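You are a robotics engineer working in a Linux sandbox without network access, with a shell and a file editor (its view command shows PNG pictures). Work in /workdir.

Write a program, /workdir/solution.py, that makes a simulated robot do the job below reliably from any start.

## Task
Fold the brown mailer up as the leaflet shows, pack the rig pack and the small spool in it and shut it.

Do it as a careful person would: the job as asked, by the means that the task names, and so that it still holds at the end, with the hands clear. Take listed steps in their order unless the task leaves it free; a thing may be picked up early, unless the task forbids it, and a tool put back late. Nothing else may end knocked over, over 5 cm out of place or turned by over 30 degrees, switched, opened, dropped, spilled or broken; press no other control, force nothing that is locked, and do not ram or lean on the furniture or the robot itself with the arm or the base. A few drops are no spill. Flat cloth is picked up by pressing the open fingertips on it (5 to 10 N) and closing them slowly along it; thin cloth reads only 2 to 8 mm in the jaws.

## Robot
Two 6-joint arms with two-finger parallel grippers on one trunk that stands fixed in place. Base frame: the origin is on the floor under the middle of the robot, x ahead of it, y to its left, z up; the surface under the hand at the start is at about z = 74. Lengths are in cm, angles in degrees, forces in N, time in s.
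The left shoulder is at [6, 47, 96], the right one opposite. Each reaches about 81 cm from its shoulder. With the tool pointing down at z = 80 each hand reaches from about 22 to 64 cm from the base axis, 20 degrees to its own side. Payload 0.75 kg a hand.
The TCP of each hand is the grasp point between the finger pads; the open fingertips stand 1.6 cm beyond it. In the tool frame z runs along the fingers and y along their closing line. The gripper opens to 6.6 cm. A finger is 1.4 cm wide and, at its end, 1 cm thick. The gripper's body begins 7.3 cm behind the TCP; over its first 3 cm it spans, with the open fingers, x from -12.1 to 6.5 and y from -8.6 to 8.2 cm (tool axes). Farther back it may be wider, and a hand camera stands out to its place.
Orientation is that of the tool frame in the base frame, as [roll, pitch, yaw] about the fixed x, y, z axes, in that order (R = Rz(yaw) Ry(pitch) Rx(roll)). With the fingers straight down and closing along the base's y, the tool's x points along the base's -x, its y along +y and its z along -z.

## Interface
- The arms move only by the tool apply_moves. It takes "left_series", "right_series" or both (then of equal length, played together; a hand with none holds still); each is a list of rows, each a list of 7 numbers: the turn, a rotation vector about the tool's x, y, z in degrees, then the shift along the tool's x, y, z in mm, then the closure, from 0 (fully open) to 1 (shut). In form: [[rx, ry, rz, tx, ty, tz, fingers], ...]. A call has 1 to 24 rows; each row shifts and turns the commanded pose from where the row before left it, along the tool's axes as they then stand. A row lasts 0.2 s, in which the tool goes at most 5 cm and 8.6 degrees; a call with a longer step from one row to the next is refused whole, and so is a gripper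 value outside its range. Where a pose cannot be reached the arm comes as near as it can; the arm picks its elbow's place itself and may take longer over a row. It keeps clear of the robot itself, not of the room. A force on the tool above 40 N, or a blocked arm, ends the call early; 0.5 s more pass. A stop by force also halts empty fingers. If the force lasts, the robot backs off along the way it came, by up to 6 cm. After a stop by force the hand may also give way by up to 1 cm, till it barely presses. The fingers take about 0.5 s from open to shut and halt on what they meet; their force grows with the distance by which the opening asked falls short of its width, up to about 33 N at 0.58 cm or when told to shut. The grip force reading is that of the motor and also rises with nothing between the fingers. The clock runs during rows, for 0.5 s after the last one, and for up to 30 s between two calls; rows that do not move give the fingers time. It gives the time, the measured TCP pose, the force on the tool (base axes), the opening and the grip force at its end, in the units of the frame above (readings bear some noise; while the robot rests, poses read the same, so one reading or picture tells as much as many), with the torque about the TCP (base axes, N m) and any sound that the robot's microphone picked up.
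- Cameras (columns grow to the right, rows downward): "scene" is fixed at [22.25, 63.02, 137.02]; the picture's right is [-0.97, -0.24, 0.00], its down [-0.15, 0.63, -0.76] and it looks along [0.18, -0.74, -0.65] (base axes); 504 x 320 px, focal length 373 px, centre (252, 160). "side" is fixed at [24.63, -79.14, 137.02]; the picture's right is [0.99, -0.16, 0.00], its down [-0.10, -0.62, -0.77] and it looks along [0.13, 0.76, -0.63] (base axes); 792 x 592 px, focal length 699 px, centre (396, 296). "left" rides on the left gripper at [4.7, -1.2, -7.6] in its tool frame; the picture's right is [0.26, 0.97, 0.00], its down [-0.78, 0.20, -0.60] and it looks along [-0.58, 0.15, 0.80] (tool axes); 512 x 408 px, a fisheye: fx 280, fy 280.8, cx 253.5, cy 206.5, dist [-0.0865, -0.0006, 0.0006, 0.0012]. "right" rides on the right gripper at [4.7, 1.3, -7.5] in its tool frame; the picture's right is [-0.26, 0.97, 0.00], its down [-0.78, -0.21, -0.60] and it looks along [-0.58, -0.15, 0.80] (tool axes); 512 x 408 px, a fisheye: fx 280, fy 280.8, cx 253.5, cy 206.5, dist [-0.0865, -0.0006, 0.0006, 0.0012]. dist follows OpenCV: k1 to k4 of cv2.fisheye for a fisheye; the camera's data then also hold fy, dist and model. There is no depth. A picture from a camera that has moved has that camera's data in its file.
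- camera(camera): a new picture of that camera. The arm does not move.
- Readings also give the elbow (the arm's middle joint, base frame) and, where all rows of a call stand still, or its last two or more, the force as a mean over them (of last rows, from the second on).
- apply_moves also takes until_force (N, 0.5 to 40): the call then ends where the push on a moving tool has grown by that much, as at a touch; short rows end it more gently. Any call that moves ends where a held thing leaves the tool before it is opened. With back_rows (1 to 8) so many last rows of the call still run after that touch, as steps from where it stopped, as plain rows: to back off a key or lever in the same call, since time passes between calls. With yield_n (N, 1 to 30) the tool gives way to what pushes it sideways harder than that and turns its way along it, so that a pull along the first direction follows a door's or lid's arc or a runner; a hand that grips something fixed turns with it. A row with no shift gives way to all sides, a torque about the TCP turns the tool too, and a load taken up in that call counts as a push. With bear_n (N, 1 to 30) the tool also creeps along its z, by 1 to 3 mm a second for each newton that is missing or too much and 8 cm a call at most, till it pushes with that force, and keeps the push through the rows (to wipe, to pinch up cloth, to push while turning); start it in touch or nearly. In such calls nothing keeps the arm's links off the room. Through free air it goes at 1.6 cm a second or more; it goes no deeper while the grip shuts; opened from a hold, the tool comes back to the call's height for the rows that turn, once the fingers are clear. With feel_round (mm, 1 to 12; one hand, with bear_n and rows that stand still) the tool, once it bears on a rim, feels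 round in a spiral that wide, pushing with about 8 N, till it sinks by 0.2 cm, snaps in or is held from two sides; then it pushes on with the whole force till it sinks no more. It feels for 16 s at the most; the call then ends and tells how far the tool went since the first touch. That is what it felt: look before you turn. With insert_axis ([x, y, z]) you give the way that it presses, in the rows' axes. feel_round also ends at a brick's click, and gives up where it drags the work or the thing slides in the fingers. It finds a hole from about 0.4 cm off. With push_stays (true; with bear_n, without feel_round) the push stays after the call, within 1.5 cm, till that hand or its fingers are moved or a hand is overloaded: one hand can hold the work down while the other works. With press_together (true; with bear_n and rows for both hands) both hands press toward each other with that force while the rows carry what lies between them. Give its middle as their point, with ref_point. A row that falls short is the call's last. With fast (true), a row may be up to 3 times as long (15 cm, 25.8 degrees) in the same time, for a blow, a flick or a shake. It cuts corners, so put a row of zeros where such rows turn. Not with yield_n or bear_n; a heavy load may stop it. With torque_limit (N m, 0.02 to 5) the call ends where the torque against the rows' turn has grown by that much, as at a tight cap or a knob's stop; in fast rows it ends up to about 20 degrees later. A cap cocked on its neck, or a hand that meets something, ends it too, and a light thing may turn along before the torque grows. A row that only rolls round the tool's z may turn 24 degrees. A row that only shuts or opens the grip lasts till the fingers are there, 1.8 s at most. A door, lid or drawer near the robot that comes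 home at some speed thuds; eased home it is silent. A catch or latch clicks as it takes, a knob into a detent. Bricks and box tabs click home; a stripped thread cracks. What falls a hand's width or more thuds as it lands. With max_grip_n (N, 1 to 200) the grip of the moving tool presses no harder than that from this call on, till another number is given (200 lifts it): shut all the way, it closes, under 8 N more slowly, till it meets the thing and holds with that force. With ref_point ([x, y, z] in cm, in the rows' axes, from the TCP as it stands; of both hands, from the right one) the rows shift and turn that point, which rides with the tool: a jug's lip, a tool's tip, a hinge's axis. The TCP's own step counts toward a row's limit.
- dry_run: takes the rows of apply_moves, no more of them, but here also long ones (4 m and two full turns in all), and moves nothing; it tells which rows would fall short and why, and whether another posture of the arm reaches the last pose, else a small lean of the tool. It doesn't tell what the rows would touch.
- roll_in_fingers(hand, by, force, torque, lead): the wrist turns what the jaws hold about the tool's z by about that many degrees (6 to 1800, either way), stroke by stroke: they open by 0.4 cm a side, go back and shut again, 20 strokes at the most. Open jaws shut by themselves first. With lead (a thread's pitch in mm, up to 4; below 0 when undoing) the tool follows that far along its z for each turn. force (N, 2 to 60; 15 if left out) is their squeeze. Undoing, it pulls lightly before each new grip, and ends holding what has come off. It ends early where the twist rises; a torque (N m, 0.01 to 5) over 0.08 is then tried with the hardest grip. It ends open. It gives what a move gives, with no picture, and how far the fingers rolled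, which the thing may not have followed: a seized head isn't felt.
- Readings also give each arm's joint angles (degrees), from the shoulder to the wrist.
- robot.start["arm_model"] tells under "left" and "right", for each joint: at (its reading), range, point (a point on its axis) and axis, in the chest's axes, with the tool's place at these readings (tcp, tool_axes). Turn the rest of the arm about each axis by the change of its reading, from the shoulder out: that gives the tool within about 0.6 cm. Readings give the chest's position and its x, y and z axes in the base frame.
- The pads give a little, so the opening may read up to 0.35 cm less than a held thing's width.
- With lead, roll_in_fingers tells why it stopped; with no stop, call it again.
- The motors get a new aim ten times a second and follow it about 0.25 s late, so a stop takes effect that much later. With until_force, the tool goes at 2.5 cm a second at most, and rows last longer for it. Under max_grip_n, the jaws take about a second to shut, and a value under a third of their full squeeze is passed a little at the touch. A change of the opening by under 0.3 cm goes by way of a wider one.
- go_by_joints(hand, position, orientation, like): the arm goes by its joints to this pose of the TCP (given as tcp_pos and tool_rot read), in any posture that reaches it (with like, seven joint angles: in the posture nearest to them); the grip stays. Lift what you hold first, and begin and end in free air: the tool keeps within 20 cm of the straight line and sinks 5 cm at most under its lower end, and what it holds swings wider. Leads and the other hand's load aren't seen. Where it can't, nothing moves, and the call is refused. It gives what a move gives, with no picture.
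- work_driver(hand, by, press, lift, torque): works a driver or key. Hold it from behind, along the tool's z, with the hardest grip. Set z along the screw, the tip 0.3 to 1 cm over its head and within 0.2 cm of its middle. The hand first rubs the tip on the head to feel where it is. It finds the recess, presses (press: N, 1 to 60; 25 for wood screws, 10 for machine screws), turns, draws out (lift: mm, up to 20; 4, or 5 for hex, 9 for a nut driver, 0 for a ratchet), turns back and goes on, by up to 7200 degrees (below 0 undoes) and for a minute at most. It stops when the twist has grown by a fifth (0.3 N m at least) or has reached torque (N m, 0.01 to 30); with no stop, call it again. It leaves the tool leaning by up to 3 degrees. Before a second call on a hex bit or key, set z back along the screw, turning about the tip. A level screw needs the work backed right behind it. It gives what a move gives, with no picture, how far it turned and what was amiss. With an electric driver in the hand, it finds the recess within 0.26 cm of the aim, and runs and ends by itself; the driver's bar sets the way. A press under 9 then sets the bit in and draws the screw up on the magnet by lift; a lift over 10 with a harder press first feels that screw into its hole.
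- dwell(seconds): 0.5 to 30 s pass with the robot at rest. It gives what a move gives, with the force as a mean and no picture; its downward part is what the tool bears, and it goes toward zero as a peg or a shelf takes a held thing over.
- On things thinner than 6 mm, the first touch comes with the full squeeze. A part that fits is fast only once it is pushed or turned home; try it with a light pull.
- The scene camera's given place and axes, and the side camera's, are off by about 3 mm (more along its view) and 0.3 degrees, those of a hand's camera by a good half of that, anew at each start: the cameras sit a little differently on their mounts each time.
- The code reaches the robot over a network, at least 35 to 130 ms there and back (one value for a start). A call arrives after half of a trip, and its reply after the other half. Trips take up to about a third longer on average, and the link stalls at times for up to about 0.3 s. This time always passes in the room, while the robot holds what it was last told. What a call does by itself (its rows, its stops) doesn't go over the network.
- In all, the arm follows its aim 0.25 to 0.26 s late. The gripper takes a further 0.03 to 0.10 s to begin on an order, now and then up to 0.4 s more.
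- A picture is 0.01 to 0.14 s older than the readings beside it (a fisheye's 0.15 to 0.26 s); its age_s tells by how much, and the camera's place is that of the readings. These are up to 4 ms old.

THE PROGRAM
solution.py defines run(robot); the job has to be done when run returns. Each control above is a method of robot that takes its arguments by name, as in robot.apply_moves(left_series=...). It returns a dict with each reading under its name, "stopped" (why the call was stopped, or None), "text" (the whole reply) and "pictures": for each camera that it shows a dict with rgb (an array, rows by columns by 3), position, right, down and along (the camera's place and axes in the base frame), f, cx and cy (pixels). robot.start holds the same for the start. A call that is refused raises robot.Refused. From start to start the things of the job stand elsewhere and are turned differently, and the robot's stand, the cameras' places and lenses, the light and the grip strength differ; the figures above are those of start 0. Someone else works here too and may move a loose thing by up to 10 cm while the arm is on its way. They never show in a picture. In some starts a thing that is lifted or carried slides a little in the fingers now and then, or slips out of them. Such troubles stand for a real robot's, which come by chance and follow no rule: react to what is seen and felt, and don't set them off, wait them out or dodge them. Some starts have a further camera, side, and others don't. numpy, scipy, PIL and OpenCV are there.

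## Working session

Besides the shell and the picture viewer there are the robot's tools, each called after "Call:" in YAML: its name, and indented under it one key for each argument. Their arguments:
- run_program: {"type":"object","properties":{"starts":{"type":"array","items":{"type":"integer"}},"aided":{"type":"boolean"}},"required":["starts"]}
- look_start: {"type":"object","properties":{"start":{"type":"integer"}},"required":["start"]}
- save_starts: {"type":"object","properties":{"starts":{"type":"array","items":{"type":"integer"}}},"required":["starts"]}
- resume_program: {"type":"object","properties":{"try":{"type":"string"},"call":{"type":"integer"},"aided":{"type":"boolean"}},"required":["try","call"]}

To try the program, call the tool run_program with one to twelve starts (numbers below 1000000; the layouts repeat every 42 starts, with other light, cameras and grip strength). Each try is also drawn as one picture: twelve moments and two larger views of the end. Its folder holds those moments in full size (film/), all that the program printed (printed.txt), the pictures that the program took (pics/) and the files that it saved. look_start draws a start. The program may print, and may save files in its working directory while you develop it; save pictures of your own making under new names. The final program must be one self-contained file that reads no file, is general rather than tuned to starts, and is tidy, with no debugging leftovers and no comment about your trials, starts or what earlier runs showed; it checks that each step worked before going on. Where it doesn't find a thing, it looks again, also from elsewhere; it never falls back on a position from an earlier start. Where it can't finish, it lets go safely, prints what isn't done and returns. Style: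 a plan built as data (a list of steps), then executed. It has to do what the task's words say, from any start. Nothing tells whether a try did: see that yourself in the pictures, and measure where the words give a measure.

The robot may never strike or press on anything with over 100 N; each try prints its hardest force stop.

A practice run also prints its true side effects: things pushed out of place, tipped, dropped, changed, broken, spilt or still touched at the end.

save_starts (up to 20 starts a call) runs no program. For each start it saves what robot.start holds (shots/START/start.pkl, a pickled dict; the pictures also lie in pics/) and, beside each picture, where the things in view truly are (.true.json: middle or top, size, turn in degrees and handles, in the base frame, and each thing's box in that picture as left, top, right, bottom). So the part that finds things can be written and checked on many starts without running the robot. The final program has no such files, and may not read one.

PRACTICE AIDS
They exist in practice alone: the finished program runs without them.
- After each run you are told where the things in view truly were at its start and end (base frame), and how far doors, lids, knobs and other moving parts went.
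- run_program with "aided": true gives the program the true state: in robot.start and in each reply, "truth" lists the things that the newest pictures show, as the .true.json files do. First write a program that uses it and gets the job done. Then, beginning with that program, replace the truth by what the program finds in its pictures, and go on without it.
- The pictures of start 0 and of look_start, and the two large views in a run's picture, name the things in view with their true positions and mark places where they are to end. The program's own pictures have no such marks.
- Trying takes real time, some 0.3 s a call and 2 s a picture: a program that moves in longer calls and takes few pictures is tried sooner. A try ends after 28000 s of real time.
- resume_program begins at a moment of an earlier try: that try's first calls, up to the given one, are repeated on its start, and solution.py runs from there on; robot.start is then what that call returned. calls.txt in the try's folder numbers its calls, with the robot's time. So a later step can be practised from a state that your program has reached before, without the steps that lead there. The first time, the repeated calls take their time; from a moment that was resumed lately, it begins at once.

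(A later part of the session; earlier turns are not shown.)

```bash
cd /workdir; cat parts/5_job.py
```

```text
# ---------------------------------------------------------------- the moves, as ways

SPINS = range(0, 360, 30)
MIDDLE = -1.5   # where along the mailer the lid is shut


def straddle_ways(box, name, along, spin, lean, top, tilt, press=19, width=None):
    """Raise a flat panel a little: one finger presses beside its hinge, the other
    squeezes its edge, and the hand tips over about the first one."""
    hinge, azimuth, size = ((along, -5.15), 90, 5.8) if name == 'front' else ((-8.5, along), 0, 4.8)
    reach = size * cosd(box[name]) + CARD / 2 * sind(box[name])
    inset = np.clip(6.15 - reach, .45, .5 + max(box[name], 0) / 25)
    span, tight = min(OPEN, reach + inset + .9), reach + inset - .3
    inward, foot = box.R @ heading(azimuth), box.at(*hinge, 0)

    def at(angle, apart, force, gap, up=0, rows=1):
        across = inward * cosd(angle) - EZ * sind(angle)
        if angle >= 0:
            p = foot + (inset + .85) * inward + CARD * EZ - (apart / 2 + .85) * across
        else:
            p = foot + inset * inward + max(CARD, (apart + .85) * sind(-angle)) * EZ - apart / 2 * across
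        return Way(p + (up + .67 * abs(sind(lean))) * EZ, box.tool(azimuth, angle, azimuth + spin, lean), gap,
                   -force * EZ, rows)
    width, gap = width or tight, tight - 1.1
    last = width - .012 * top
    return ([at(tilt - .5, span, 0, span, 1.5 + size * sind(box[name])), at(tilt - .5, span, 0, span, .6),
             at(tilt, span, press, span, rows=3)], [at(tilt, tight, press, gap, rows=2)],
            [at(angle, width - .012 * angle, press, gap) for angle in np.arange(1, top + 1, 5.)],
            [at(top, last, 0, gap, .3, 2), at(top - 5, last, 0, OPEN, 1), at(0, OPEN, 0, OPEN, 1.5), at(0, OPEN, 0, OPEN, 6)])


def pinch_ways(box, first, name, at, depth, azimuth, sign, slack):
    """Fork a panel, some way in from its edge, and shut on it so that it turns to the first state."""
    p, R = first.pinch(name, at, azimuth, sign)
    edge, up, shut = at + depth * heading(azimuth)[:2], first.panel(name)[0][:, 2], []
    for state in [box] + box.toward(first):
        gap = depth * abs(np.tan(np.radians(first[name] - state[name])))
        shut.append(Way(p + state.on(name, *edge) - first.on(name, *edge) + up * gap / 2, R, gap + CARD, box=state))
    p, gap = shut[0].p, min(shut[0].gap + 2 * slack, OPEN)
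    return ([Way(p - (depth + 2) * R[:, 2], R, gap), Way(p, touch=1)],
            [replace(shut[0], rows=2)] + shut[1:] + [Way(gap=0, rows=2)])


def push_ways(box, name, point, top, rest, axes, shun=()):
    """The shut fingertips push a panel over to the angle top and let it come back."""
    def at(angle, off=0):
        state, R = box.folded(**{name: angle}), axes(angle)
        p = touching(state, name, point, R, off)
        return Way(np.r_[p[:2], max(p[2], TABLE + lowest(R) + .3)], R, 0, box=state, shun=shun)
    first, last = at(box[name], 1.2), at(rest, 1)
    return ([replace(first, p=first.p - 6 * first.R[:, 2]), first] + [at(a) for a in np.linspace(box[name], top, 14)],
            [at(a) for a in np.linspace(top, rest + 8, 6)] + [last, replace(last, p=last.p - 6 * last.R[:, 2])])


def front_ways(box, along, under, spin, aside, top, rest):
    """The shut fingertips push the front wall over from behind its upper edge, hard near the end."""
    def at(angle, off=0):
        state, tilt = box.folded(front=angle), np.interp(angle, (40, 80), (under, 10))
        R, depth = turn(-aside * box.R[:, 1]) @ box.tool(270, tilt, spin), np.interp(angle, (25, 45), (1, 1.4))
        p = behind(state.on('front', along, -10.95, -CARD / 2), box.R[:, 1], EZ, max(angle, 77 - tilt), depth, R, 0, off)
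        push = unit(state.panel('front')[0][:, 2] - EZ) * np.interp(angle, (132, 150), (0, 20))
        return Way(np.r_[p[:2], max(p[2], TABLE + lowest(R) + .1)], R, 0, push, box=state)
    sweep = lambda a, b, step: [at(angle) for angle in np.linspace(a, b, int(abs(b - a) / step) + 2)]
    first, last = at(box['front'], 1.3), at(rest, 1)
    return ([replace(first, p=first.p + 5 * EZ), first] + sweep(box['front'], top, 8),
            sweep(top, rest + 4, 10) + [last, replace(last, p=last.p + 6 * EZ)])


def recline_ways(box, azimuth, spin, top):
    """The shut fingertips bend the lid back by the end of the tuck flap."""
    def at(angle, off=0):
        state, R = box.folded(lid=angle), box.tool(azimuth, 20, spin)
        edge = state.on('tuck', -2, 26.2, CARD / 2)
        return Way(behind(edge, box.R[:, 1], EZ, 180 - box['back'] - angle, 2.6, R, 0, off), R, 0, box=state)
    first, last = at(box['lid'], 2), at(.45 * top, 1.5)
    return ([replace(first, p=first.p + 4 * EZ), first] + [at(a) for a in np.linspace(box['lid'], top, 9)],
            [at(a) for a in np.linspace(top, top / 2, 4)] + [last, replace(last, p=last.p + 4 * EZ)])


def astride(box, side, along, spin, lean, thickness=1., height=1.):
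    """The hand's pose with a finger on either side of a side wall."""
    return box.at(SIDE[side] * (8.98 - thickness / 2), along, height), box.tool(0, 0, spin, lean)


def side_angles(side, outer=0, top=0, inner=0):
    return {'outer' + side: outer, 'top' + side: top, 'inner' + side: inner}


def side_outcomes(side):
    """A side that is latched, one that has sprung half open, one that is stuck on the way, and a flap that got away."""
    return [{**side_angles(side, *flap), 'front_ear' + side: ears, 'back_ear' + side: ears} for *flap, ears in
            ((90, 79, 100, 90), (51, 54, 62, 82), (51, 37, 67, 82), (85, 48, 82, 86), (52, 38, -42, 82),
             (30, 15, 15, 82), (10, 3, 3, 82))]


def side_ways(side, along, spin, lean, raised, level, under):
    """One finger scoops the side flap up and rolls it over; the other stays outside the wall.
    The mailer goes from raised to level meanwhile; the finger comes in below the angle under.
    A flap that has sprung half open is first set upright by the outer finger."""
    sign = SIDE[side]
    outer, top, inner = (raised[name] for name in side_angles(side))
    # The three hinges' angles, the hand's tilt and opening, and how far under the flap's edge the finger is.
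    keys = np.array([[under, top, inner, 42, 0, 1.7], [25, top + 3, inner + 3, 36, 0, 2.3], [50, top + 8, inner + 8, 20, 0, 2.6],
                     [85, top + 18, inner + 18, 12, 2.5, 2.6], [90, 45, 45, 12, 5.6, 2], [90, 55, 55, 9, 5.2, 1.7],
                     [90, 68, 67, 3, 4, 1.7]])
    sprung = outer > 30 and top + inner > 60
    if sprung:
        keys[:5] = np.linspace([outer - 12, top, inner, 38, 6.4, 1.7], [90, top, inner, 30, 6.4, 1.7], 5)
    elif outer > 22:
        keys[:3, 0] = np.maximum(keys[:3, 0], outer + np.array([-12, 5, 15]))
    states, ways = [raised] * 5 + raised.toward(level, count=8) + [level] * 12, []
    for t, box in zip(np.arange(25) / 4, states):
        *angles, tilt, gap, depth = (np.interp(t, range(7), column) for column in keys.T)
        state, tilt = box.folded(**side_angles(side, *angles)), tilt + box['tip']
        R = box.tool(90 - 90 * sign, tilt, spin, lean * np.clip(t - 1.4, 0, 1))
        edge = state.on('inner' + side, sign * 20.95, along, -CARD / 2)
        p = behind(edge, -sign * box.R[:, 0], box.R[:, 2], max(sum(angles), 80 - tilt), depth, R, gap + 1e-6)
        if sprung and t <= 4:
            p = state.on('outer' + side, sign * 13.1, along, -CARD / 2) + gap / 2 * R[:, 1] * np.sign(R[2, 1])
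        if not (sprung and 4 < t < 5):
            ways.append(Way(np.r_[p[:2], max(p[2], TABLE + .9)], R, gap, step=9, box=state))
    outside = replace(ways[0], p=ways[0].p + 3.5 * sign * raised.R[:, 0], step=3)
    return ([replace(outside, p=outside.p + 5 * EZ), outside, ways[0]], ways[1:17],
            ways[17:] + [Way(*astride(level, side, along, spin, lean, 3.8), 3.8, rows=3, box=ways[-1].box)])


def held_middle(R):
    """From the fingertips to the middle of an item that they hold."""
    return (THICK / 2 - lowest(R) - .6) * R[:, 2] / R[2, 2]


def pack_ways(box, item, place, slot, gate, grasp, spin, lean):
    """Pick an item up from above, take it round the lid and lay it in the mailer with the jaws across its width.
    At the end it goes a little to the left, out of the way of the lid's right wing."""
    R0 = hand_axes(0, 0, grasp, lean)
    swing = wrap(box.pose[2] + spin - grasp)
    R1 = turn(EZ * swing) @ R0
    p0, p1 = place[:3] - held_middle(R0), box.at(slot, 0, CARD + .9 + THICK / 2) - held_middle(R1)
    lifted, above = p0 + 3.5 * EZ, p1 + 7.4 * (EZ - .5 * R1[:, 2]) / (1 - .5 * R1[2, 2])
    p2 = p1 - .75 * box.R[:, 0]
    gate = np.r_[box.at(gate, -1, 0)[:2], above[2]]
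    held, brushed = partial(Way, gap=item.width, touch=-1), box.folded(lid=box['lid'] - 10)
    return ([Way(p0 - 8 * R0[:, 2], R0, OPEN), Way(p0, step=1.5)],
            [held(lifted, step=1.5)] + [held(lifted + (gate - lifted) * [part, part, min(1, 2 * part)],
                                             turn(EZ * swing * part) @ R0) for part in np.arange(1, 7) / 6],
            [held((gate + above) / 2), held(above, rows=3), Way(p1, step=1.2, box=brushed, shun=('topL', 'topR')),
             Way(p2, rows=3, box=brushed, shun=('topL', 'topR'))],
            [Way(gap=item.width + .35, rows=4, box=brushed), Way(p2 + (above - p1) / 4, step=1), Way(gap=4, rows=3), Way(above),
             Way(above + 5 * EZ, gap=OPEN)])


def clasp(box, name, point, R, slack=OPEN, off=0):
    """One finger touches a flap of the lid near a point; the other keeps some slack behind the lid."""
    normal = box.panel('lid')[0][:, 2]
    sign = np.sign(R[:, 1] @ normal)
    ahead, tip = sign * R[:, 1], touching(box, name, point, R, off, FINGER * [1, sign, 1])
    gap = min(OPEN, max((tip - box.on('lid', 0, 16, -CARD / 2)) @ normal, 0) / (ahead @ normal) + slack)
    return Way(tip - gap / 2 * ahead, R, gap, box=box)


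def on_wing(box, side, slope, sign, angle, *more):
    """The hand comes along the lid from one side and clasps that wing, folded to an angle."""
    R = box.pinch('lid', (0, 0), 90 - SIDE[side] * (90 - slope), sign)[1]
    return clasp(box.folded(**{'wing' + side: angle}), 'wing' + side, (SIDE[side] * 11.5, 16.7), R, *more)


def wing_ways(box, side, slope, sign, top):
    """One finger brings a wing round, and the jaws squeeze it toward the lid. Then they let it go."""
    at, start = partial(on_wing, box, side, slope, sign), min(box['wing' + side], 110)
    first, last = at(start, OPEN, 1.3), at(92, OPEN, .8)
    return ([replace(first, p=first.p - 3 * first.R[:, 2]), first] + [at(angle) for angle in np.linspace(start, 120, 12)] +
            [at(angle, slack) for angle, slack in zip(np.linspace(128, top, 6), (2, 1.2, .6, .3, 0, 0))],
            [replace(at(angle, slack), rows=2) for angle, slack in ((145, .5), (125, 1), (105, 1.5))] +
            [last, replace(last, p=last.p - 3 * last.R[:, 2])])


def on_corner(box, spin, lean, lid, tuck, tilt=-23, slack=OPEN, sink=0, off=0):
    """The hand comes from above and clasps the corner between the lid and the tuck flap."""
    way = clasp(box.folded(lid=lid, tuck=tuck), 'tuck', (MIDDLE, 24.75), box.tool(270, tilt, spin, lean), slack, off)
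    return replace(way, p=way.p + sink * way.R[:, 2])


def curl_ways(box, lean, spin):
    """One finger curls the tuck flap over, and the other comes to rest on the lid."""
    at = partial(on_corner, box, spin, lean, box['lid'])
    first = at(box['tuck'], off=1.5)
    return ([replace(first, p=first.p - 2.5 * first.R[:, 2]), first] + [at(tuck) for tuck in np.linspace(box['tuck'], 100, 10)] +
            [at(104, slack=.8, sink=.3), at(108, slack=0, sink=.4)])


def shut_ways(box, lean, spin):
    """The jaws squeeze the corner and take the tuck flap down behind the front wall. Then the front finger
    lets it go while the rear one presses the lid home. The lid's slope counts from the vertical."""
    upright, tight = 90 - box['back'], 3.8

    def pressing(slope, tilt, gap, push):
        state, across = box.folded(lid=upright + slope, tuck=100), box.R[:, 1] * cosd(tilt) + EZ * sind(tilt)
        p = state.on('lid', MIDDLE, 16.8, -CARD / 2) - max(gap, 4.2) / 2 * across + .67 * abs(sind(lean)) * EZ
        return Way(p, box.tool(270, tilt, spin, lean), gap, -push * EZ, box=state)
    down = [replace(on_corner(box, spin, lean, upright + slope, 116, slope - 32, 0, .4), gap=tight)
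            for slope in np.linspace(box['lid'] - upright, 64, 12)]
    home = [pressing(*key) for key in ((69, 24, tight, 1), (72, 14, tight, 2), (77, 3, 4.9, 3), (83, -6, 5.6, 4), (89, -6, 5.6, 11))]
    return ([replace(down[0], rows=6)] + down[1:] + home,
            [replace(home[-1], p=home[-1].p + rise * EZ, push=NOTHING, rows=2) for rise in (1, 8)])


def prop_ways(box, along, azimuth, tilt, spin):
    """The shut fingertips come to stand against the back wall."""
    R = box.tool(azimuth, tilt, spin)
    clear, against = (touching(box, 'back', (along, 9.2), R, off) for off in (2, -.15))
    return [[Way(clear + box.R @ [13 - along, 1, 2], R, 0), Way(clear), Way(against, step=.8, rows=3)]]


# ---------------------------------------------------------------- the steps

# Where the mailer is best worked on.
FOLDING, BOXING, TIPPED, CLOSING, SHUTTING = (36, 19, -82), (35, 17, -106), (32, 13, -90), (31, 9.5, -92), (31.5, 9.5, -96)
UPRIGHT = 88.5  # a wall that leans in at all stops the side wall's top strip
LEAN = 18       # of the lid, as it goes from the right hand to the left
# The opening, the downward push and the inward tilts with which a side wall's tab is worked into its slot.
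ROCKING = [(0, 5, (8, 0, 8)), (.65, 3, (4, -2, 5)), (0, 12, (-5, 11)), (.85, 3, (4, -1, 4)), (0, 18, (-2, 14, 0, 14)),
           (.5, 8, (-4, 8, -4, 8))]
SIGHTS = [((9, -4, 16), 0, 15, 180), ((8, -4, 9), 0, 40, 180), ((5, -6, 14), 50, 30, 150),
          ((12, -2, 11), -40, 30, 210), ((10, -5, 12), 20, 25, 230), ((12, -3, 15), 0, 35, 130)]
LOOKOUTS = [(38, -18, 96), (50, -8, 96), (32, 0, 98), (34, -34, 96)]


class Job(Hands):
    def __init__(self, robot):
        super().__init__(robot)
        self.round, self.attempt, self.presses = 0, 0, 0
        self.tilts = {'back_earL': -2.5, 'front': -2.3}
        self.latched, self.seated, self.fetched, self.packed = set(), set(), set(), set()

    def overview(self, x=35, y=8):
        self.park(self.right)
        self.travel(self.left, self.left.posture(np.array([x, y, 100.]), frame(-EZ, EY)), OPEN)
        return [self.eyes.view(name) for name in self.eyes.fixed + ['left']]

    def find_again(self):
        try:
            self.look()
        except Stuck:
            self.overview()
            self.look()

    def survey(self):
        """Find the blank, learn the arms' and cameras' errors from it, and map the table."""
        eyes = self.eyes
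        eyes.forget()
        views = (self.overview(30, 8 + 10 * (self.attempt - 1)) if self.attempt else
                 [eyes.view(name, picture) for name, picture in self.rig.robot.start['pictures'].items()])
< truncated lines 254-443 >
... axes(angle):
                part = np.clip((angle - 15) / 55, 0, 1) if back else 1
                return self.box.tool(90 - sign * (90 + lean[0] * part), 48 + (lean[1] - 48) * part, spin)
            point = (sign * 11.8, 6.6) if back else (sign * 11.7, -6.6)
            return push_ways(self.box, name, point, 156 + 2 * self.attempt, 80, axes, [twin])
        twin = ('front_ear' if back else 'back_ear') + name[-1]
        leans = [(35, 40), (35, 25), (0, 35), (70, 35), (70, 25)] if back else [(15, 38), (30, 38), (0, 38), (35, 27), (60, 30)]
        keys, sagged = ranked(leans, SPINS), dict(front=78) if name == 'front_earL' else {}
        if sign > 0:
            self.present(self.right, plan, keys, [name], self.tipped())
        self.push(self.hand(name[-1]), name, plan, keys, 3, 86, **sagged)

    def right_front(self):
        """Set the front wall upright."""
        self.push(self.left, 'front', lambda spin: front_ways(self.box, -3.5, 4, spin, 0, 97, 82), product(SPINS), 1, 88)

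    def close_left(self):
        """The right hand raises the mailer so that the left gets under the flap and rolls it over."""
        key, (scoop, lift, roll) = self.begin(self.left, lambda *key: side_ways('L', *key, self.box, self.box, 9),
                                              product((-.4, -1.1), (180, 0), (8, 0, 14)), side_angles('L'))
        level = self.box.folded(back=UPRIGHT - self.round)
        self.maybe(*side_outcomes('L'))
        self.lead(self.right, level.folded(tip=-5, lift=1.05) if level['outerL'] < 30 else level)
        self.go(self.left, *scoop)
        self.lead(self.right, level, push=16)
        self.go(self.left, *lift, *roll)
        self.latch(self.left, 'L', *key)

    def close_right(self):
        """The left hand sets the tipped mailer down while the right raises the flap, and then makes way."""
        left, right = self.left, self.right
        there = self.station(CLOSING, self.box.folded(tip=0, lift=0, **side_angles('R', 90, 90, 90)))
        plan = lambda *key: side_ways('R', *key, self.box, self.box.moved(there).folded(tip=0, lift=0), -10)
        keys = list(product((-.4,), (180, 0), (14, 8, 20, 0, -10)))
        self.present(right, plan, keys, side_angles('R'), self.tipped())
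        key, (scoop, lift, roll) = self.begin(right, plan, keys, side_angles('R'))
        self.maybe(*side_outcomes('R'))
        self.go(right, *scoop)
        held = [Way(*self.grips[left].pose(way.box), step=9) for way in lift]
        self.rig.play({right: right.path(lift, 20), left: left.path(held, 20)})
        self.box = lift[-1].box
        self.let_go(left)
        self.go(left, Way(left.pose(left.want)[0] + 1.5 * EZ - 7 * self.box.R[:, 0]))
        self.go(right, *roll)
        self.latch(right, 'R', *key)

    def latch(self, arm, side, along, spin, lean):
        """Squeeze the double wall and rock the hand, now hard, now lightly, till the tab drops into its slot."""
        box, clicks = self.box, self.rig.clicks
        p, upright = astride(box, side, along, spin, lean)
        self.box = box.folded(**side_outcomes(side)[0], front=87, back=UPRIGHT)
        self.go(arm, Way(p, upright, 0, rows=2), Way(rows=2))
        for gap, push, tilts in ROCKING:
            self.go(arm, *[Way(p, box.tool(90 + 90 * SIDE[side], tilt, spin, lean), gap, -push * EZ, 3) for tilt in tilts],
                    sliding=True)
            if self.rig.clicks > clicks:
                self.latched.add(side)
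                break
        self.go(arm, Way(p, upright, push=NOTHING, rows=2), Way(gap=3, rows=3), Way(p + 7.5 * EZ), sliding=True)
        self.look()

    def latch_again(self, side):
        key = self.over_wall(self.hand(side), side)
        self.maybe(*side_outcomes(side))
        self.latch(self.hand(side), side, *key)

    def seat(self, side):
        """Press a side wall's top strip, so that its tab goes all the way into the base."""
        arm, clicks = self.hand(side), self.rig.clicks
        if self.box['outer' + side] < 75:
            raise Stuck('the side has sprung open')

        def plan(*key):
            p, R = astride(self.box, side, *key, 1.05, 6.15)
            return [[Way(p + 2.5 * EZ, R, 0), Way(p + .5 * EZ), Way(p, push=-(28 + 3 * self.attempt) * EZ, rows=4), Way(rows=3),
                     Way(p + .3 * EZ, push=NOTHING, rows=2), Way(p + 5 * EZ)]]
        _, (ways,) = self.begin(arm, plan, product((-.4,), (180, 0), (8, 14, 0, 20)))
        self.box = self.box.folded(**side_angles(side, 90, 93, 86))
        self.maybe(*side_outcomes(side)[1:3], *[side_angles(side, 90, 66, 112)] * (side not in self.latched))
        self.go(arm, *ways)
        self.look()
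        clicked = side in self.latched or self.rig.clicks > clicks
        if self.box['outer' + side] > 82 and (clicked or self.attempt and self.box['top' + side] > 84):
            self.seated.add(side)
            self.settled.update(side_outcomes(side)[0], **side_angles(side, 90, 91, 88))
        if len(self.seated) == 2:
            self.settled.update(front=87, back=UPRIGHT)

    def over_wall(self, arm, side, *states):
        """Set the open fingers astride a side wall, in a way that allows for these states."""
        def plan(*key):
            p, R = astride(self.box, side, *key)
            return [[Way(p + 7.5 * EZ, R, 3.4), Way(p)],
                    [Way(*astride(state, side, *key), 1, box=state) for state in self.box.toward(*states)[::3]]]
        if states or not self.holds('back'):
            self.park(self.other(arm))
        key, (ways, _) = self.begin(arm, plan, product((-1,), (180, 0), (14, 7, 0, -7)),
                                    [*side_angles(side), 'front_ear' + side, 'back_ear' + side], 3)
        self.go(arm, *ways)
        return key

    def tipped(self):
        """States with the right end in the air, those that suit the right arm best first."""
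        ranked = sorted(product((0, -2, 3), (0, 2, 4, 7), (0, -12, 12), (0, 2, 4)),
                        key=lambda change: length(np.multiply(change, [1, 1, .25, .8])))
        return [self.box.moved(np.add(TIPPED, change[:3])).folded(tip=10, lift=change[3]) for change in ranked]

    def tip_up(self):
        """Raise the mailer's right end by its left wall."""
        key = self.over_wall(self.left, 'L', self.box.folded(tip=10), self.tipped()[0], self.box.moved(CLOSING))
        self.grips[self.left] = Grip('wall', lambda box: astride(box, 'L', *key), 3, 6.5)
        self.go(self.left, Way(gap=0, rows=4))
        self.lead(self.left, self.box.folded(tip=10))

    def spot(self, item):
        """Where an item lies, if a camera sees it now."""
        places = (item.spot(self.eyes.view(name)) for name in ['right'] + self.eyes.fixed)
        return next((place for place in places if place is not None and
                     (item.name in self.fetched or not self.box.contains(place[:3]))), None)

    def find_item(self, item):
        for lookout in [None] + LOOKOUTS:
            if lookout:
                self.travel(self.right, self.right.posture(np.array(lookout), hand_axes(270, 15, 90)), OPEN)
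            place = self.spot(item)
            if place is not None:
                return place
        raise Stuck(f'the {item.name} is not to be seen')

    def pack(self, item):
        self.park(self.left)
        place = self.find_item(item)
        if not self.box.contains(place[:3]):
            self.fetch(item, place)
            place = self.find_item(item)
        if self.box.contains(place[:3]):
            self.packed.add(item.name)

    def fetch(self, item, place):
        """Pick an item up and lay it in the mailer."""
        arm, slot = self.right, item.slot
        plan = lambda *key: pack_ways(self.box, item, place, slot, *key)
        for _ in range(4):
            keys = ranked((20, 28), range(0, 360, 20) if item.round else (place[3], place[3] + 180), (270, 90),
                          (0, 8, -8, 15, -15, 21, -21, 27, -27, 33, -33))
            gate, grasp, *key = self.approach(arm, plan, keys, ['boards'], 1)
            before, place = place, self.spot(item)
            if place is None:
                raise Stuck(f'the {item.name} is not where it was')
            twist = 0 if item.round else wrap(2 * (place[3] - grasp)) / 2
            if length(place[:2] - before[:2]) < 1.5 and abs(twist) < 10:
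                break
        else:
            raise Stuck(f'the {item.name} does not stay in its place')
        key = gate, grasp + twist, *key
        self.go(arm, *plan(*key)[0], free=True)
        self.go(arm, Way(gap=0, rows=4))
        if abs(arm.width - item.width) > .6:
            raise Stuck(f'the hand missed the {item.name}')
        self.fetched.add(item.name)
        self.go(arm, *[replace(way, gap=0) for way in plan(*key)[1]])
        self.look()
        slot -= self.off_middle(item) @ self.box.R[:, 0]
        _, _, enter, leave = plan(*key)
        self.go(arm, *[replace(way, gap=0) for way in enter])
        self.go(arm, *leave)

    def off_middle(self, item):
        """How far an item sits from its proper place in the right hand."""
        p, R = self.right.pose(self.right.q)
        middle = p + held_middle(R)
        seen = item.spot(self.eyes.view('right'), middle[2] - THICK / 2)
        return NOTHING if seen is None or length(seen[:3] - middle) > 2.5 else seen[:3] - middle

    def hold_lid(self):
        """The left hand pinches the lid across the flat wing, sets it upright and slides the mailer to its last place."""
        self.park(self.right)
        there = self.station(SHUTTING, self.box.folded(lid=0))
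        route = lambda box: [box.folded(lid=0, wingL=0), box.folded(lid=0, wingL=0).moved(there)]
        keys = [(180 - slope, 7.3 / cosd(slope)) for slope in (4, 10, 18)]
        self.pinch(self.left, 'lid', (-5.3, 17.8), keys, route, slack=3, but=['wingL', 'tuck'])
        self.maybe(dict(lid=-45))
        self.lead(self.left, *route(self.box))
        self.look()

    def hold_down(self):
        """Where that wing is already folded, the left hand presses the left wall down instead."""
        def plan(tilt, spin):
            R = self.box.tool(180, tilt, spin)
            p = self.box.at(-8.2, -3.8, 6.1 + lowest(R))
            return [[Way(p + 2 * EZ - 3 * self.box.R[:, 0], R, 0), Way(p + .8 * EZ), Way(p, push=-16 * EZ, rows=3)]]
        self.park(self.right)
        _, (ways,) = self.begin(self.left, plan, ranked((22, 30, 40), (90, 270, 0, 180)), ['wingL'])
        self.go(self.left, *ways)
        self.grips[self.left] = Grip('strip', None, 0, 5)

    def clasp_lid(self):
        """The right hand folds its wing on to the lid and takes the lid over by it. A lid that has been shut before is bent back."""
        def plan(*key):
            leaning = [on_wing(self.box.folded(lid=lid), 'R', *key, angle) for lid, angle in ((0, 178), (LEAN, 178), (LEAN, 100))]
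            return wing_ways(self.box, 'R', *key, 178)[0], leaning
        arm = self.right
        key, (over, _) = self.begin(arm, plan, ranked((14, 18, 8, 23), (1, -1)), ['wingR', 'lid', 'tuck'])
        self.maybe(wingR=(0, 105))
        self.go(arm, *over, Way(gap=0, rows=3), sliding=True)
        self.go(arm, Way(gap=.4, rows=3), Way(gap=0, rows=3), sliding=True)
        pose = lambda box: attrgetter('p', 'R')(on_wing(box, 'R', *key, 178, 0))
        self.grips[arm] = Grip('wing', pose, after=dict(wingR=102), leave=lambda box: wing_ways(box, 'R', *key, 178)[1])
        if not .45 < arm.width < 1.3:
            raise Stuck('the right wing got away')
        self.box, self.others = self.box.folded(wingR=174), []
        if self.box['lid'] > LEAN:
            self.lead(arm, self.box.folded(lid=-12), bearing=3)
            self.wait(2)
        self.let_go(self.left)
        self.set_lid(self.shutting(2)[0])

    def shutting(self, lid):
        """States in which the lid may be shut, the best first."""
        there = self.station(SHUTTING, self.box.folded(lid=0))
        return [self.box.moved(there + [0, *shift]).folded(lid=lid, **LEVEL) for shift in
                ((0, 0), (0, 5), (2, 0), (2, 5), (0, -4), (0, 10), (-2, 8), (4, 5))]

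    def set_lid(self, state):
        """The right hand takes the mailer to a state by its lid, and keeps it down on the table."""
        self.lead(self.right, state, push=5, bearing=2)
        self.look()

    def fold_wing(self):
        top = 162 + 5 * self.attempt
        self.push(self.left, 'wingL', lambda *key: wing_ways(self.box, 'L', *key, top), product((10, 4, 18), (1, -1)), 3, 93,
                  but=['lid', 'tuck'])

    def curl_tuck(self):
        """The left hand folds the tuck flap and takes the lid over by its corner."""
        plan = lambda *key: (curl_ways(self.box, *key), *shut_ways(self.box, *key))
        move = self.left, plan, ranked((12, 9, 15, 6), (90,), cost=.05), ['tuck', 'lid', 'wingR']
        self.set_lid(self.suited(*move, self.shutting(LEAN)))
        key, (curl, _, _) = self.begin(*move)
        self.maybe(tuck=(0, 66))
        self.go(self.left, *curl, sliding=True)
        self.grips[self.left] = Grip('corner', None, OPEN, 6, dict(tuck=60), key=key)
        self.box = self.box.folded(tuck=108)
        self.let_go(self.right)
        self.look()

    def prop(self):
        """The right hand stands behind the mailer, which would slide away as the corner is squeezed."""
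        plan = lambda *key: prop_ways(self.box, *key)
        room, _, key, _, _ = self.choose(self.right, plan, ranked((0, 1.5, 3, 5), (18, 25), (50, 60, 70), SPINS, cost=.15), ['back'], 1)
        if room > -.4:
            _, (ways,) = self.begin(self.right, plan, [key], ['back'], 1)
            self.go(self.right, *ways)
            self.grips[self.right] = Grip('prop', None, 0, 6)

    def tuck_in(self):
        """The left hand shuts the lid, with the tuck flap inside the front wall."""
        shut, leave = shut_ways(self.box, *self.grips.pop(self.left).key)
        self.maybe(*(dict(lid=lid, tuck=64) for lid in (0, 15, 32, 49)), dict(lid=49, tuck=36), dict(lid=73, tuck=100))
        self.box = self.box.folded(lid=88, tuck=90)
        self.go(self.left, *shut, squeeze=8, sliding=True)
        self.wait(4)
        self.go(self.left, *leave, sliding=True)
        self.park(self.right)
        self.look()

    def press_lid(self):
        def plan(spin):
            p, R = self.box.at(0, -3.3, 6.25), self.box.tool(0, 0, spin)
            return [[Way(p + 6 * EZ, R, 0), Way(p + 2.4 * EZ), Way(p, step=.5), Way(push=-(12 + 5 * self.attempt) * EZ, rows=5),
                     Way(rows=3), Way(p + .4 * EZ, push=NOTHING, rows=2), Way(p + 8 * EZ)]]
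        _, (ways,) = self.begin(self.left, plan, product((0, 90, 180, 270)), ['lid', 'tuck'])
        self.box = self.box.folded(lid=90, tuck=90)
        self.maybe(dict(lid=49, tuck=68), lid=(62, 90))
        self.go(self.left, *ways[:-2])
        self.wait(4)
        self.go(self.left, *ways[-2:])
        self.presses += 1
        self.look()
```

```bash
cd /workdir && sed -n 254,446p parts/5_job.py
```

```text
        if not found.good:
            raise Stuck('the blank is not to be seen')
        self.box = found.box
        for view in views:
            eyes.sight(view, self.box)
        for arm in (self.right, self.left):
            self.park(self.other(arm))
            for sight in SIGHTS:
                self.travel(arm, self.sighting(arm, *sight), OPEN)
                views.append(eyes.view(arm.name))
                if eyes.sight(views[-1], self.box):
                    eyes.calibrate(self.box, [eyes.cameras[arm.name]])
            if sum(view.camera.arm is arm for view, _, _ in eyes.shots) < 5:
                raise Stuck(f'the {arm.name} camera does not agree with the others')
        self.box = blank = eyes.calibrate(self.box, list(eyes.cameras.values()))
        views += self.overview()
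        eyes.settle(views)
        if eyes.find_blank(views[-1 - len(eyes.fixed):]).box.apart(blank) > 1.5:
            raise Stuck('the blank was moved')
        self.table = Table(views, blank)

    def sighting(self, arm, place, azimuth, tilt, spin):
        """A posture that looks at the blank from the arm's own side, as near as the arm gets."""
        sign, facing = MIRROR[arm.name], Box([*self.box.pose[:2], -90])
        p = facing.at(sign * place[0], *place[1:])
        R = facing.tool(90 - sign * (90 + azimuth), tilt, spin)
        for back in range(0, 40, 2):
            q = arm.posture(p + back * unit((SHOULDER[arm.name] - p) * [.3, 1, 0]) + [max(30 - p[0], 0), 0, 0], R)
            if q is not None and leeway(q) > 8:
                return q
        raise Stuck('the blank is out of reach')

    def folding(self):
        """Where the walls are folded up: there the left hand has to fit between the front wall and the stand."""
        arm, ideal = self.left, Box(FOLDING)
        way = straddle_ways(ideal, 'front', 3, 0, 0, 0, -2.5)[0][-1]
        as_read = hand_points(*arm.pose(arm.posture(way.p, way.R), np.zeros(12)), OPEN) - 3 * EZ
        return self.station(FOLDING, self.box, (as_read - [*FOLDING[:2], 0]) @ ideal.R)

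    def boxing(self):
        return self.station(BOXING, self.box.folded(back=80, back_earL=0))

    def drag(self):
        """Two pressing fingertips take the flat blank along, about two thirds as far as they go."""
        there = self.folding()

        def part():
            off = there - self.box.pose
            return self.box.moved(self.box.pose + off * min(1, 10 / length(off[:2]), 20 / max(abs(off[2]), 1)))

        def plan(x, spin):
            box, goal = self.box, part()
            p, R = box.at(x, 0, CARD), box.tool(0, 0, spin)
            end = p + (goal.at(x, 0, CARD) - p) / .68
            return ([Way(p + 7 * EZ, R, OPEN), Way(p + .8 * EZ), Way(p, push=-12 * EZ, rows=2)],
                    [Way(end, turn(EZ * (goal.pose[2] - box.pose[2]) / .6) @ R, step=1.5),
                     Way(end + .5 * EZ, push=NOTHING), Way(end + 9 * EZ)])
        _, (down, along) = self.begin(self.left, plan, product((-1, -5, 3), (0, 180)))
        self.go(self.left, *down)
        self.rig.bear(self.left, 12)
        self.go(self.left, *along)
        self.box = part()
        self.look()

    def ratchet(self, name, along):
        """One stroke that bends a flat panel further up; it springs back by more than half. After a stroke
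        that only slid the blank, the inner finger is set lower; after one that missed the edge, the outer one."""
        arm, angle = self.left, self.box[name]
        force, top = 11, 41 if name != 'front' else 31 if angle < 7 else 36
        plan = lambda spin, lean, *felt: straddle_ways(self.box, name, along, spin, lean, top, self.tilts[name], *felt)
        key, (down, _, _, _) = self.begin(arm, plan, product((0, 180), (0, 15) if name != 'front' else (0,)), [name])
        self.go(arm, *down)
        press = self.rig.bear(arm, 18)
        self.go(arm, *plan(*key, press)[1], squeeze=force)
        before, (_, _, lift, leave) = self.box, plan(*key, press, arm.width)
        self.box = self.box.folded(**{name: angle + 10})
        self.maybe(**{name: (0, 56)})
        self.go(arm, *lift, squeeze=force, sliding=True)
        self.go(arm, *leave, squeeze=force, sliding=True)
        self.look()
        if self.box[name] < angle + 5 < 20:
            self.tilts[name] = np.clip(self.tilts[name] + (.8 if self.box.apart(before) > .7 else -.6), -4, -.5)

    def pinch(self, arm, name, at, keys, route, first=0, slack=.9, but=(), push=None):
        """Pinch a panel and lead the mailer along a route. A key tells the azimuth from which the hand
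        comes and how far from there the edge is; first is the panel's turn as the fingers shut."""
        def plan(azimuth, depth, sign):
            start = self.box.folded(**{name: self.box[name] + first})
            states = [start] + start.toward(*route(start))
            return (*pinch_ways(self.box, start, name, np.array(at), depth, azimuth, sign, slack),
                    [Way(*state.pinch(name, at, azimuth, sign), box=state) for state in states[::3] + states[-1:]])
        (azimuth, depth, sign), (fork, shut, lead) = self.begin(
            arm, plan, [(*key, sign) for key in keys for sign in (1, -1)], [name, *but])
        self.go(arm, *fork, free=True)
        self.grips[arm] = Grip(name, partial(Box.pinch, name=name, at=at, azimuth=azimuth, sign=sign), back=max(depth + 2, 5))
        self.go(arm, *shut, sliding=True)
        if not self.holds(name):
            raise Stuck(f'the {arm.name} hand missed the {name}')
        self.box = lead[0].box
        if push:
            self.lead(arm, *route(self.box), push=push)
            self.look()

    def carry(self):
        """Slide the blank to its place by the raised ear."""
        there = self.folding()

        def route(box):
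            up = box.folded(back_earL=88)
            return [up.folded(lift=.5), up.moved(there).folded(lift=.5), up.moved(there).folded(back_earL=52)]
        self.pinch(self.left, 'back_earL', (-11.1, 7.7), [(180, 2.2), (200, 2.3), (160, 2.3)], route, 15)
        self.maybe(back_earL=(18, 60))
        self.lead(self.left, *route(self.box))
        self.let_go(self.left)
        self.box = self.box.folded(back_earL=46)
        self.look()

    def push(self, arm, name, plan, keys, seconds, rest, but=(), **also):
        """Push a panel over, give its crease time to set, and let it spring back."""
        _, (over, back) = self.begin(arm, plan, keys, [name, *but], 1.2)
        before, self.box = self.box, self.box.folded(**{name: rest}, **also)
        near = {other: (self.box[other] - 14, self.box[other] + 14) for other in [*also, *over[0].shun] if self.box[other] > 0}
        self.maybe(**{name: sorted((before[name], rest * 1.15))}, **near)
        self.go(arm, *over, sliding=True)
        self.wait(seconds)
        self.go(arm, *back, sliding=True)
        self.look()

    def crease_front(self):
        """The right hand presses the right flap on the table while the left folds the front wall far over.
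        The nearer the two are to one line, the less the blank turns away."""
        def plan(x, tilt, spin):
            R = self.box.tool(0, tilt, spin)
            p = self.box.at(x, 2.5, CARD + lowest(R))
            return [[Way(p + 6 * EZ, R, 0), Way(p + .8 * EZ), Way(p, push=-18 * EZ, rows=3)]]
        keys = ranked((11.5, 13, 15, 17.5, 19.7), (45, 35, 52), (0, 180, 270))
        _, (ways,) = self.begin(self.right, plan, keys, enough=.9)
        self.go(self.right, *ways)
        self.grips[self.right] = Grip('flap', None, 0)
        self.rig.bear(self.right, 20)
        self.push(self.left, 'front', lambda *key: front_ways(self.box, 6.8, *key, 157, 88), ranked((19, 14, 9, 4), SPINS, (0, 15), cost=.45), 6, 88,
                  front_earL=-14, front_earR=-14)
        self.park(self.right)

    def raise_back(self):
        """Roll the back wall far over by its ear, then slide the mailer to its next place."""
        self.park(self.right)
        there = self.boxing()

        def route(box):
            up = box.moved([39, np.clip(box.pose[1], 17, 22), -67]).folded(back=95, back_earL=0)
            roll = [up, up.folded(back=136, back_earL=-17), up] if box['back'] < 55 else []
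            light = (roll or [box])[-1].folded(back=80, back_earL=0, lift=.7)
            return roll + [light, light.moved(there), light.moved(there).folded(lift=0)]
        keys = [(180 - slope, 2.2) for slope in (22, 28, 36)]
        self.pinch(self.left, 'back_earL', (-10.9, 8.6), keys, route, max(58 - self.box['back_earL'] - self.box['back'], 0), .7)
        states = route(self.box)
        self.maybe(*(dict(back=angle, back_earL=max(44 - angle, 3)) for angle in range(0, 85, 14)))
        if len(states) > 3:
            self.lead(self.left, *states[:2])
            self.wait(5)
        self.lead(self.left, *states[-4:])
        self.let_go(self.left)
        self.box = self.box.folded(back=73, back_earL=5)
        self.look()

    def hold_back(self):
        """The right hand pinches the back wall from its right end, sets it upright and presses it down."""
        keys = [(slope, 6 / cosd(slope)) for slope in (26, 30, 33, 36)]
        self.pinch(self.right, 'back', (7.2, 8.6), keys, lambda box: [box.folded(back=UPRIGHT)], slack=1.5,
                   but=['back_earR', 'lid', 'wingR'], push=16)

    def recline(self):
        """Bend the lid back out of the way. Its wing may catch behind the right hand till that lets go."""
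        _, (over, back) = self.begin(self.left, lambda *key: recline_ways(self.box, *key, -84),
                                     product((270, 235), SPINS), ['tuck'])
        self.box = self.box.folded(lid=-78, wingR=38)
        self.maybe(*(dict(lid=lid, wingR=-.4 * lid) for lid in range(-63, 1, 14)))
        self.grips[self.right].after = dict(lid=-46, wingR=22)
        self.go(self.left, *over)
        self.wait(2)
        self.go(self.left, *back)
        self.look()

    def fold_ear(self, name):
        sign, back = SIDE[name[-1]], name.startswith('back')

        def plan(lean, spin):
            def axes(angle):
                part = np.clip((angle - 15) / 55, 0, 1) if back else 1
                return self.box.tool(90 - sign * (90 + lean[0] * part), 48 + (lean[1] - 48) * part, spin)
            point = (sign * 11.8, 6.6) if back else (sign * 11.7, -6.6)
            return push_ways(self.box, name, point, 156 + 2 * self.attempt, 80, axes, [twin])
```

```bash
cd /workdir && cat parts/4_moves.py
```

```text
# ---------------------------------------------------------------- getting there

def ranked(first, *others, cost=.2):
    """Keys, each with the room that it must gain to be taken: the later in the first list, the more."""
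    return {(choice, *rest): cost * rank for rank, choice in enumerate(first) for rest in product(*others)}


@dataclass
class Grip:
    """A hold on the mailer, with the hand's pose for any state of it."""
    name: str
    pose: callable
    gap: float = 2.8
    back: float = 7
    after: dict = field(default_factory=dict)       # the angles that hinges spring to when the hold ends
    leave: callable = None                          # the ways by which it ends, where opening the hand won't do
    key: tuple = ()                                 # the variant of the move that made it


class Hands:
    """Keeps track of the mailer, picks the variant of a move that leaves most room, and gets there."""

    def __init__(self, robot):
        self.rig = Rig(robot)
        self.eyes = Eyes(self.rig)
        self.left, self.right = self.rig.arms['left'], self.rig.arms['right']
        self.go, self.wait = self.rig.go, self.rig.wait
        self.box, self.others, self.table, self.grips = Box((38, 15, -90)), [], None, {}
        self.settled = {}       # the angles of hinges that are fast

    def hand(self, side):
        return self.left if side == 'L' else self.right

    def other(self, arm):
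        return self.right if arm is self.left else self.left

    def obstacle(self, arm):
        return cKDTree(hand_points(*arm.pose(arm.want), arm.gap)[::2]), cKDTree(forearm_points(arm, arm.want))

    def room(self, arm, q, way, obstacle, but=()):
        """The least distance from the arm to anything, and to what. Card that cuts the hand counts as less than none."""
        (p, R), box, gap = arm.pose(q), way.box or self.box, way.gap
        hand, whole, forearm = hand_points(p, R, gap, way.touch), hand_points(p, R, gap), forearm_points(arm, q)
        as_read = hand_points(*arm.pose(q, np.zeros(12)), gap) if off_stand(whole) < 4 else whole
        card = min(box.distance(hand, but), box.distance(whole, set(PANELS) - set(way.shun)) if way.shun else 9)
        apart = min(tree.query(points, distance_upper_bound=14)[0].min() - 1.5 - 3.5 * (i + j)
                    for i, tree in enumerate(obstacle) for j, points in enumerate((hand[::2], forearm)))
        return min((min(card, 3 * card - .8), 'the mailer'), (apart, 'the other arm'),
                   ((hand if way.touch > 2 else whole)[:, 2].min() - TABLE, 'the table'),
                   (min(off_stand(whole), off_stand(as_read)), 'the stand'),
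                   (self.table.room(hand if 'boards' in but else whole) if self.table else 9, 'the things around'))

    @staticmethod
    def postures(arm, ways, flip):
        out = [None]
        for way in ways:
            q = arm.posture(way.p, way.R, out[-1])
            if q is None:
                return None
            out.append(flipped(q + arm.errors[:6]) - arm.errors[:6] if flip and len(out) == 1 else q)
        return np.array(out[1:])

    def choose(self, arm, plan, keys, but=(), enough=1.5):
        """The room that the best variant leaves, what limits it, its key, and its first way and posture."""
        obstacle, variants = self.obstacle(self.other(arm)), []
        for key, cost in keys.items() if isinstance(keys, dict) else product(keys, [0]):
            ways = list(arm.filled(sum(plan(*key), [])))
            for Q in (self.postures(arm, ways, flip) for flip in (False, True)):
                if Q is not None and leeway(Q) > 0:
                    variants.append((min(leeway(Q) / 5, enough), cost + abs(Q[0] - arm.want)[3:].sum() / 2000, key, ways, Q))
        score, best = -99, (-99, 'the joints', None, None, None)
        for bound, cost, key, ways, Q in sorted(variants, key=lambda variant: variant[1] - variant[0]):
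            least = bound, 'the joints'
            for way, q in zip(ways, Q):
                if least[0] - cost <= score:
                    break
                least = min(least, self.room(arm, q, way, obstacle, but))
            if least[0] - cost > score:
                score, best = least[0] - cost, (*least, key, ways[0], Q[0])
        return best

    def approach(self, arm, plan, keys, but=(), enough=1.5):
        room, limit, key, way, q = self.choose(arm, plan, keys, but, enough)
        if room < -.4:
            raise Stuck(f'the {arm.name} arm has no room for {limit}')
        self.travel(arm, q, way.gap)
        return key

    def begin(self, arm, plan, keys, but=(), enough=1.5):
        """Go to the start of a move and look again. Gives its key and its parts, planned from that look."""
        keys = keys if isinstance(keys, dict) else list(keys)
        self.let_go(arm)
        for _ in range(3):
            before, key = self.box, self.approach(arm, plan, keys, but, enough)
            self.look()
            if self.box.apart(before) < 2:
                return key, plan(*key)
        raise Stuck('the mailer does not stay in its place')

    def travel(self, arm, q, gap=None):
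        """Go to a posture, over the mailer as high as need be."""
        gap = arm.gap if gap is None else gap
        obstacle, routes = self.obstacle(self.other(arm)), []
        room = lambda posture, opening: self.room(arm, posture, Way(gap=opening, touch=-1), obstacle)[0]
        ends = (arm.want, room(arm.want, arm.gap)), (q, room(q, gap))
        flips = min(q[4] * np.sign(arm.want[4]), abs(arm.want[4])) < 15
        wanted = lambda posture: min(2 + 3 * flips, *(there - .3 + abs(posture - end).max() / 10 for end, there in ends))
        for rise in (0, 4, 9, 15, 22, 30):
            stops = [arm.want, arm.higher(arm.want, rise), arm.higher(q, rise), q]
            legs = [np.linspace(a, b, int(max(abs(b - a) * [2, 2, 2, 1, 1, 1]) / 7) + 2)[1:]
                    for a, b in zip(stops, stops[1:])]
            routes.append((min(room(posture, opening) - wanted(posture)
                               for leg, opening in zip(legs, (arm.gap, max(gap, arm.gap), gap)) for posture in leg), legs))
            if routes[-1][0] >= 0:
                break
        slack, legs = max(routes, key=lambda route: route[0])
        if slack < -1.5 - 3 * flips:
            raise Stuck(f'the {arm.name} arm finds no free way')
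        if (np.vstack(legs)[:, 4] * np.sign(arm.want[4])).min() < 15:
            for leg in legs:
                self.hop(arm, leg[-1])
            legs = [], [q], [q]
        rows = [(posture, opening, NOTHING) for leg, opening in zip(legs, (arm.gap, gap, gap)) for posture in leg]
        self.rig.play({arm: rows}, free=True)
        if arm.adrift:
            self.hop(arm, arm.higher(q, 1))
            self.rig.play({arm: rows[-1:] * 2})

    def hop(self, arm, q, splits=2):
        if abs(q - arm.want).max() < .1:
            return
        try:
            self.rig.jump(arm, q)
        except self.rig.robot.Refused:
            if not splits:
                raise Stuck(f'the {arm.name} arm cannot change its posture') from None
            self.hop(arm, (arm.want + q) / 2, splits - 1)
            self.hop(arm, q, splits - 1)

    def park(self, arm):
        self.let_go(arm)
        q = arm.posture(np.array([41, -MIRROR[arm.name] * 40, 102.]), frame(-EZ, EY))
        if abs(q - arm.want).max() > 1:
            self.travel(arm, q)

    def holds(self, name):
        return any(grip.name == name and .05 < arm.width < 1.6 for arm, grip in self.grips.items())

    def lead(self, arm, *states, push=None, bearing=0):
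        """Take the held mailer through these states, bearing down on the way and with a push at the end."""
        self.go(arm, *[Way(*self.grips[arm].pose(state), push=-bearing * EZ) for state in self.box.toward(*states)],
                *[Way(push=-push * EZ, rows=2)] if push else [])
        self.box = states[-1]

    def suited(self, arm, plan, keys, but, states):
        """The first of the states that the other hand can hold the mailer in and that leaves this one room for a move."""
        holder, best = self.other(arm), (-99, self.box)
        box, want = self.box, holder.want
        for state in states:
            q = holder.posture(*self.grips[holder].pose(state), want)
            room = -99 if q is None else min(leeway(q) / 5, self.table.room_to_lie(state.rim()) - .3)
            if room > best[0]:
                self.box, holder.want = state, q
                best = max(best, (min(room, self.choose(arm, plan, keys, but, .8)[0]), state), key=lambda pair: pair[0])
                self.box, holder.want = box, want
            if best[0] > .6:
                break
        return best[1]

    def present(self, arm, *move):
        """The other hand brings the mailer to such a state."""
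        box, state = self.box, self.suited(arm, *move)
        if box.apart(state) + abs(state['lift'] - box['lift']) > 1:
            self.park(arm)
            self.lead(self.other(arm), box.folded(lift=max(state['lift'], box['lift'])), state)

    def let_go(self, arm):
        """Set down and release what the hand holds, and draw it back."""
        if arm not in self.grips:
            return
        grip = self.grips[arm]
        if self.holds(grip.name) and abs(self.box['tip']) > 5:
            self.lead(arm, self.box.folded(**LEVEL))
        del self.grips[arm]
        self.others += [{name: self.box[name]} for name in grip.after] + [{'lid': 2}] * (grip.name == 'wing')
        self.box = self.box.folded(**LEVEL, **grip.after)
        p, R = arm.pose(arm.want)
        ways = grip.leave(self.box) if grip.leave else [Way(gap=grip.gap, rows=3), Way(p - grip.back * R[:, 2])]
        self.go(arm, Way(push=NOTHING, rows=2), *ways, sliding=True)

    def back_off(self, arm):
        """After a move that failed: ease the hand off, open it a little and draw it back."""
        if arm in self.grips:
            return self.let_go(arm)
        p, R = arm.pose(arm.want)
        if self.box.distance(hand_points(p, R, arm.width)) < (9 if arm.adrift else 2) or p[2] < TABLE + 4:
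            gap = min(arm.width + 1.2, OPEN) if arm.width > .15 else 0
            self.go(arm, Way(p + .6 * EZ, push=NOTHING, rows=2), Way(gap=gap, rows=3), sliding=True)
            self.go(arm, Way(p + 7 * unit(EZ - R[:, 2])), sliding=True)

    def cameras_near(self):
        arms = [arm for arm in (self.left, self.right) if length(arm.pose(arm.q)[0] - self.box.at(0, 4, 4)) < 36]
        return self.eyes.fixed + [arm.name for arm in arms]

    def maybe(self, *others, **ranges):
        """Tell the next look what else a move may come to: other sets of angles, or a hinge anywhere in a range."""
        self.others = [*others] + [{name: angle} for name, (low, high) in ranges.items()
                                   for angle in np.arange(low, high + 1, 14)]

    def look(self):
        """Fit the mailer to new pictures."""
        box = self.box.folded(**self.settled)
        others = [box.folded(**angles) for angles in self.others if max(abs(box[name] - angles[name]) for name in angles) > 7]
        doubt = {'x': 1, 'y': 1, 'yaw': 3, **{name: 3 for name in HINGES if box[name]},
                 **{name: 8 for angles in self.others for name in angles},
                 **({'tip': 2, 'rock': 3} if self.holds('wing') else {})}
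        self.box, self.others = self.observe([box] + others, doubt), []

    def observe(self, states, doubt):
        views = [self.eyes.view(name) for name in self.cameras_near()]
        found = self.eyes.track(states, views, doubt, [name for name in HINGES if name not in self.settled])
        if not found.good:
            raise Stuck('the mailer is not where it should be')
        return found.box

    def station(self, ideal, state, hand=np.array([[0, 0, 99]])):
        """The pose nearest to the ideal one at which the mailer, in this state, is clear of everything,
        and the points of a hand that works on it are clear of the stand."""
        rim = state.moved(NOTHING).rim()
        shifts = np.array(list(product(np.arange(-8, 8.1), np.arange(-8, 12.1), np.arange(-20, 21, 4))))
        costs, best = length(shifts * [1, .8, .2]), (np.inf, None)
        for cost, pose in sorted(zip(costs, shifts + ideal), key=lambda pair: pair[0]):
            if cost > best[0]:
                break
            placed = lambda points: points @ turn(EZ * pose[2]).T + [*pose[:2], 0]
            room = min(self.table.room_to_lie(placed(rim)), off_stand(placed(hand)) + .8)
            best = min(best, (cost + 6 * max(1.5 - room, 0), pose), key=lambda pair: pair[0])
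        return best[1]
```

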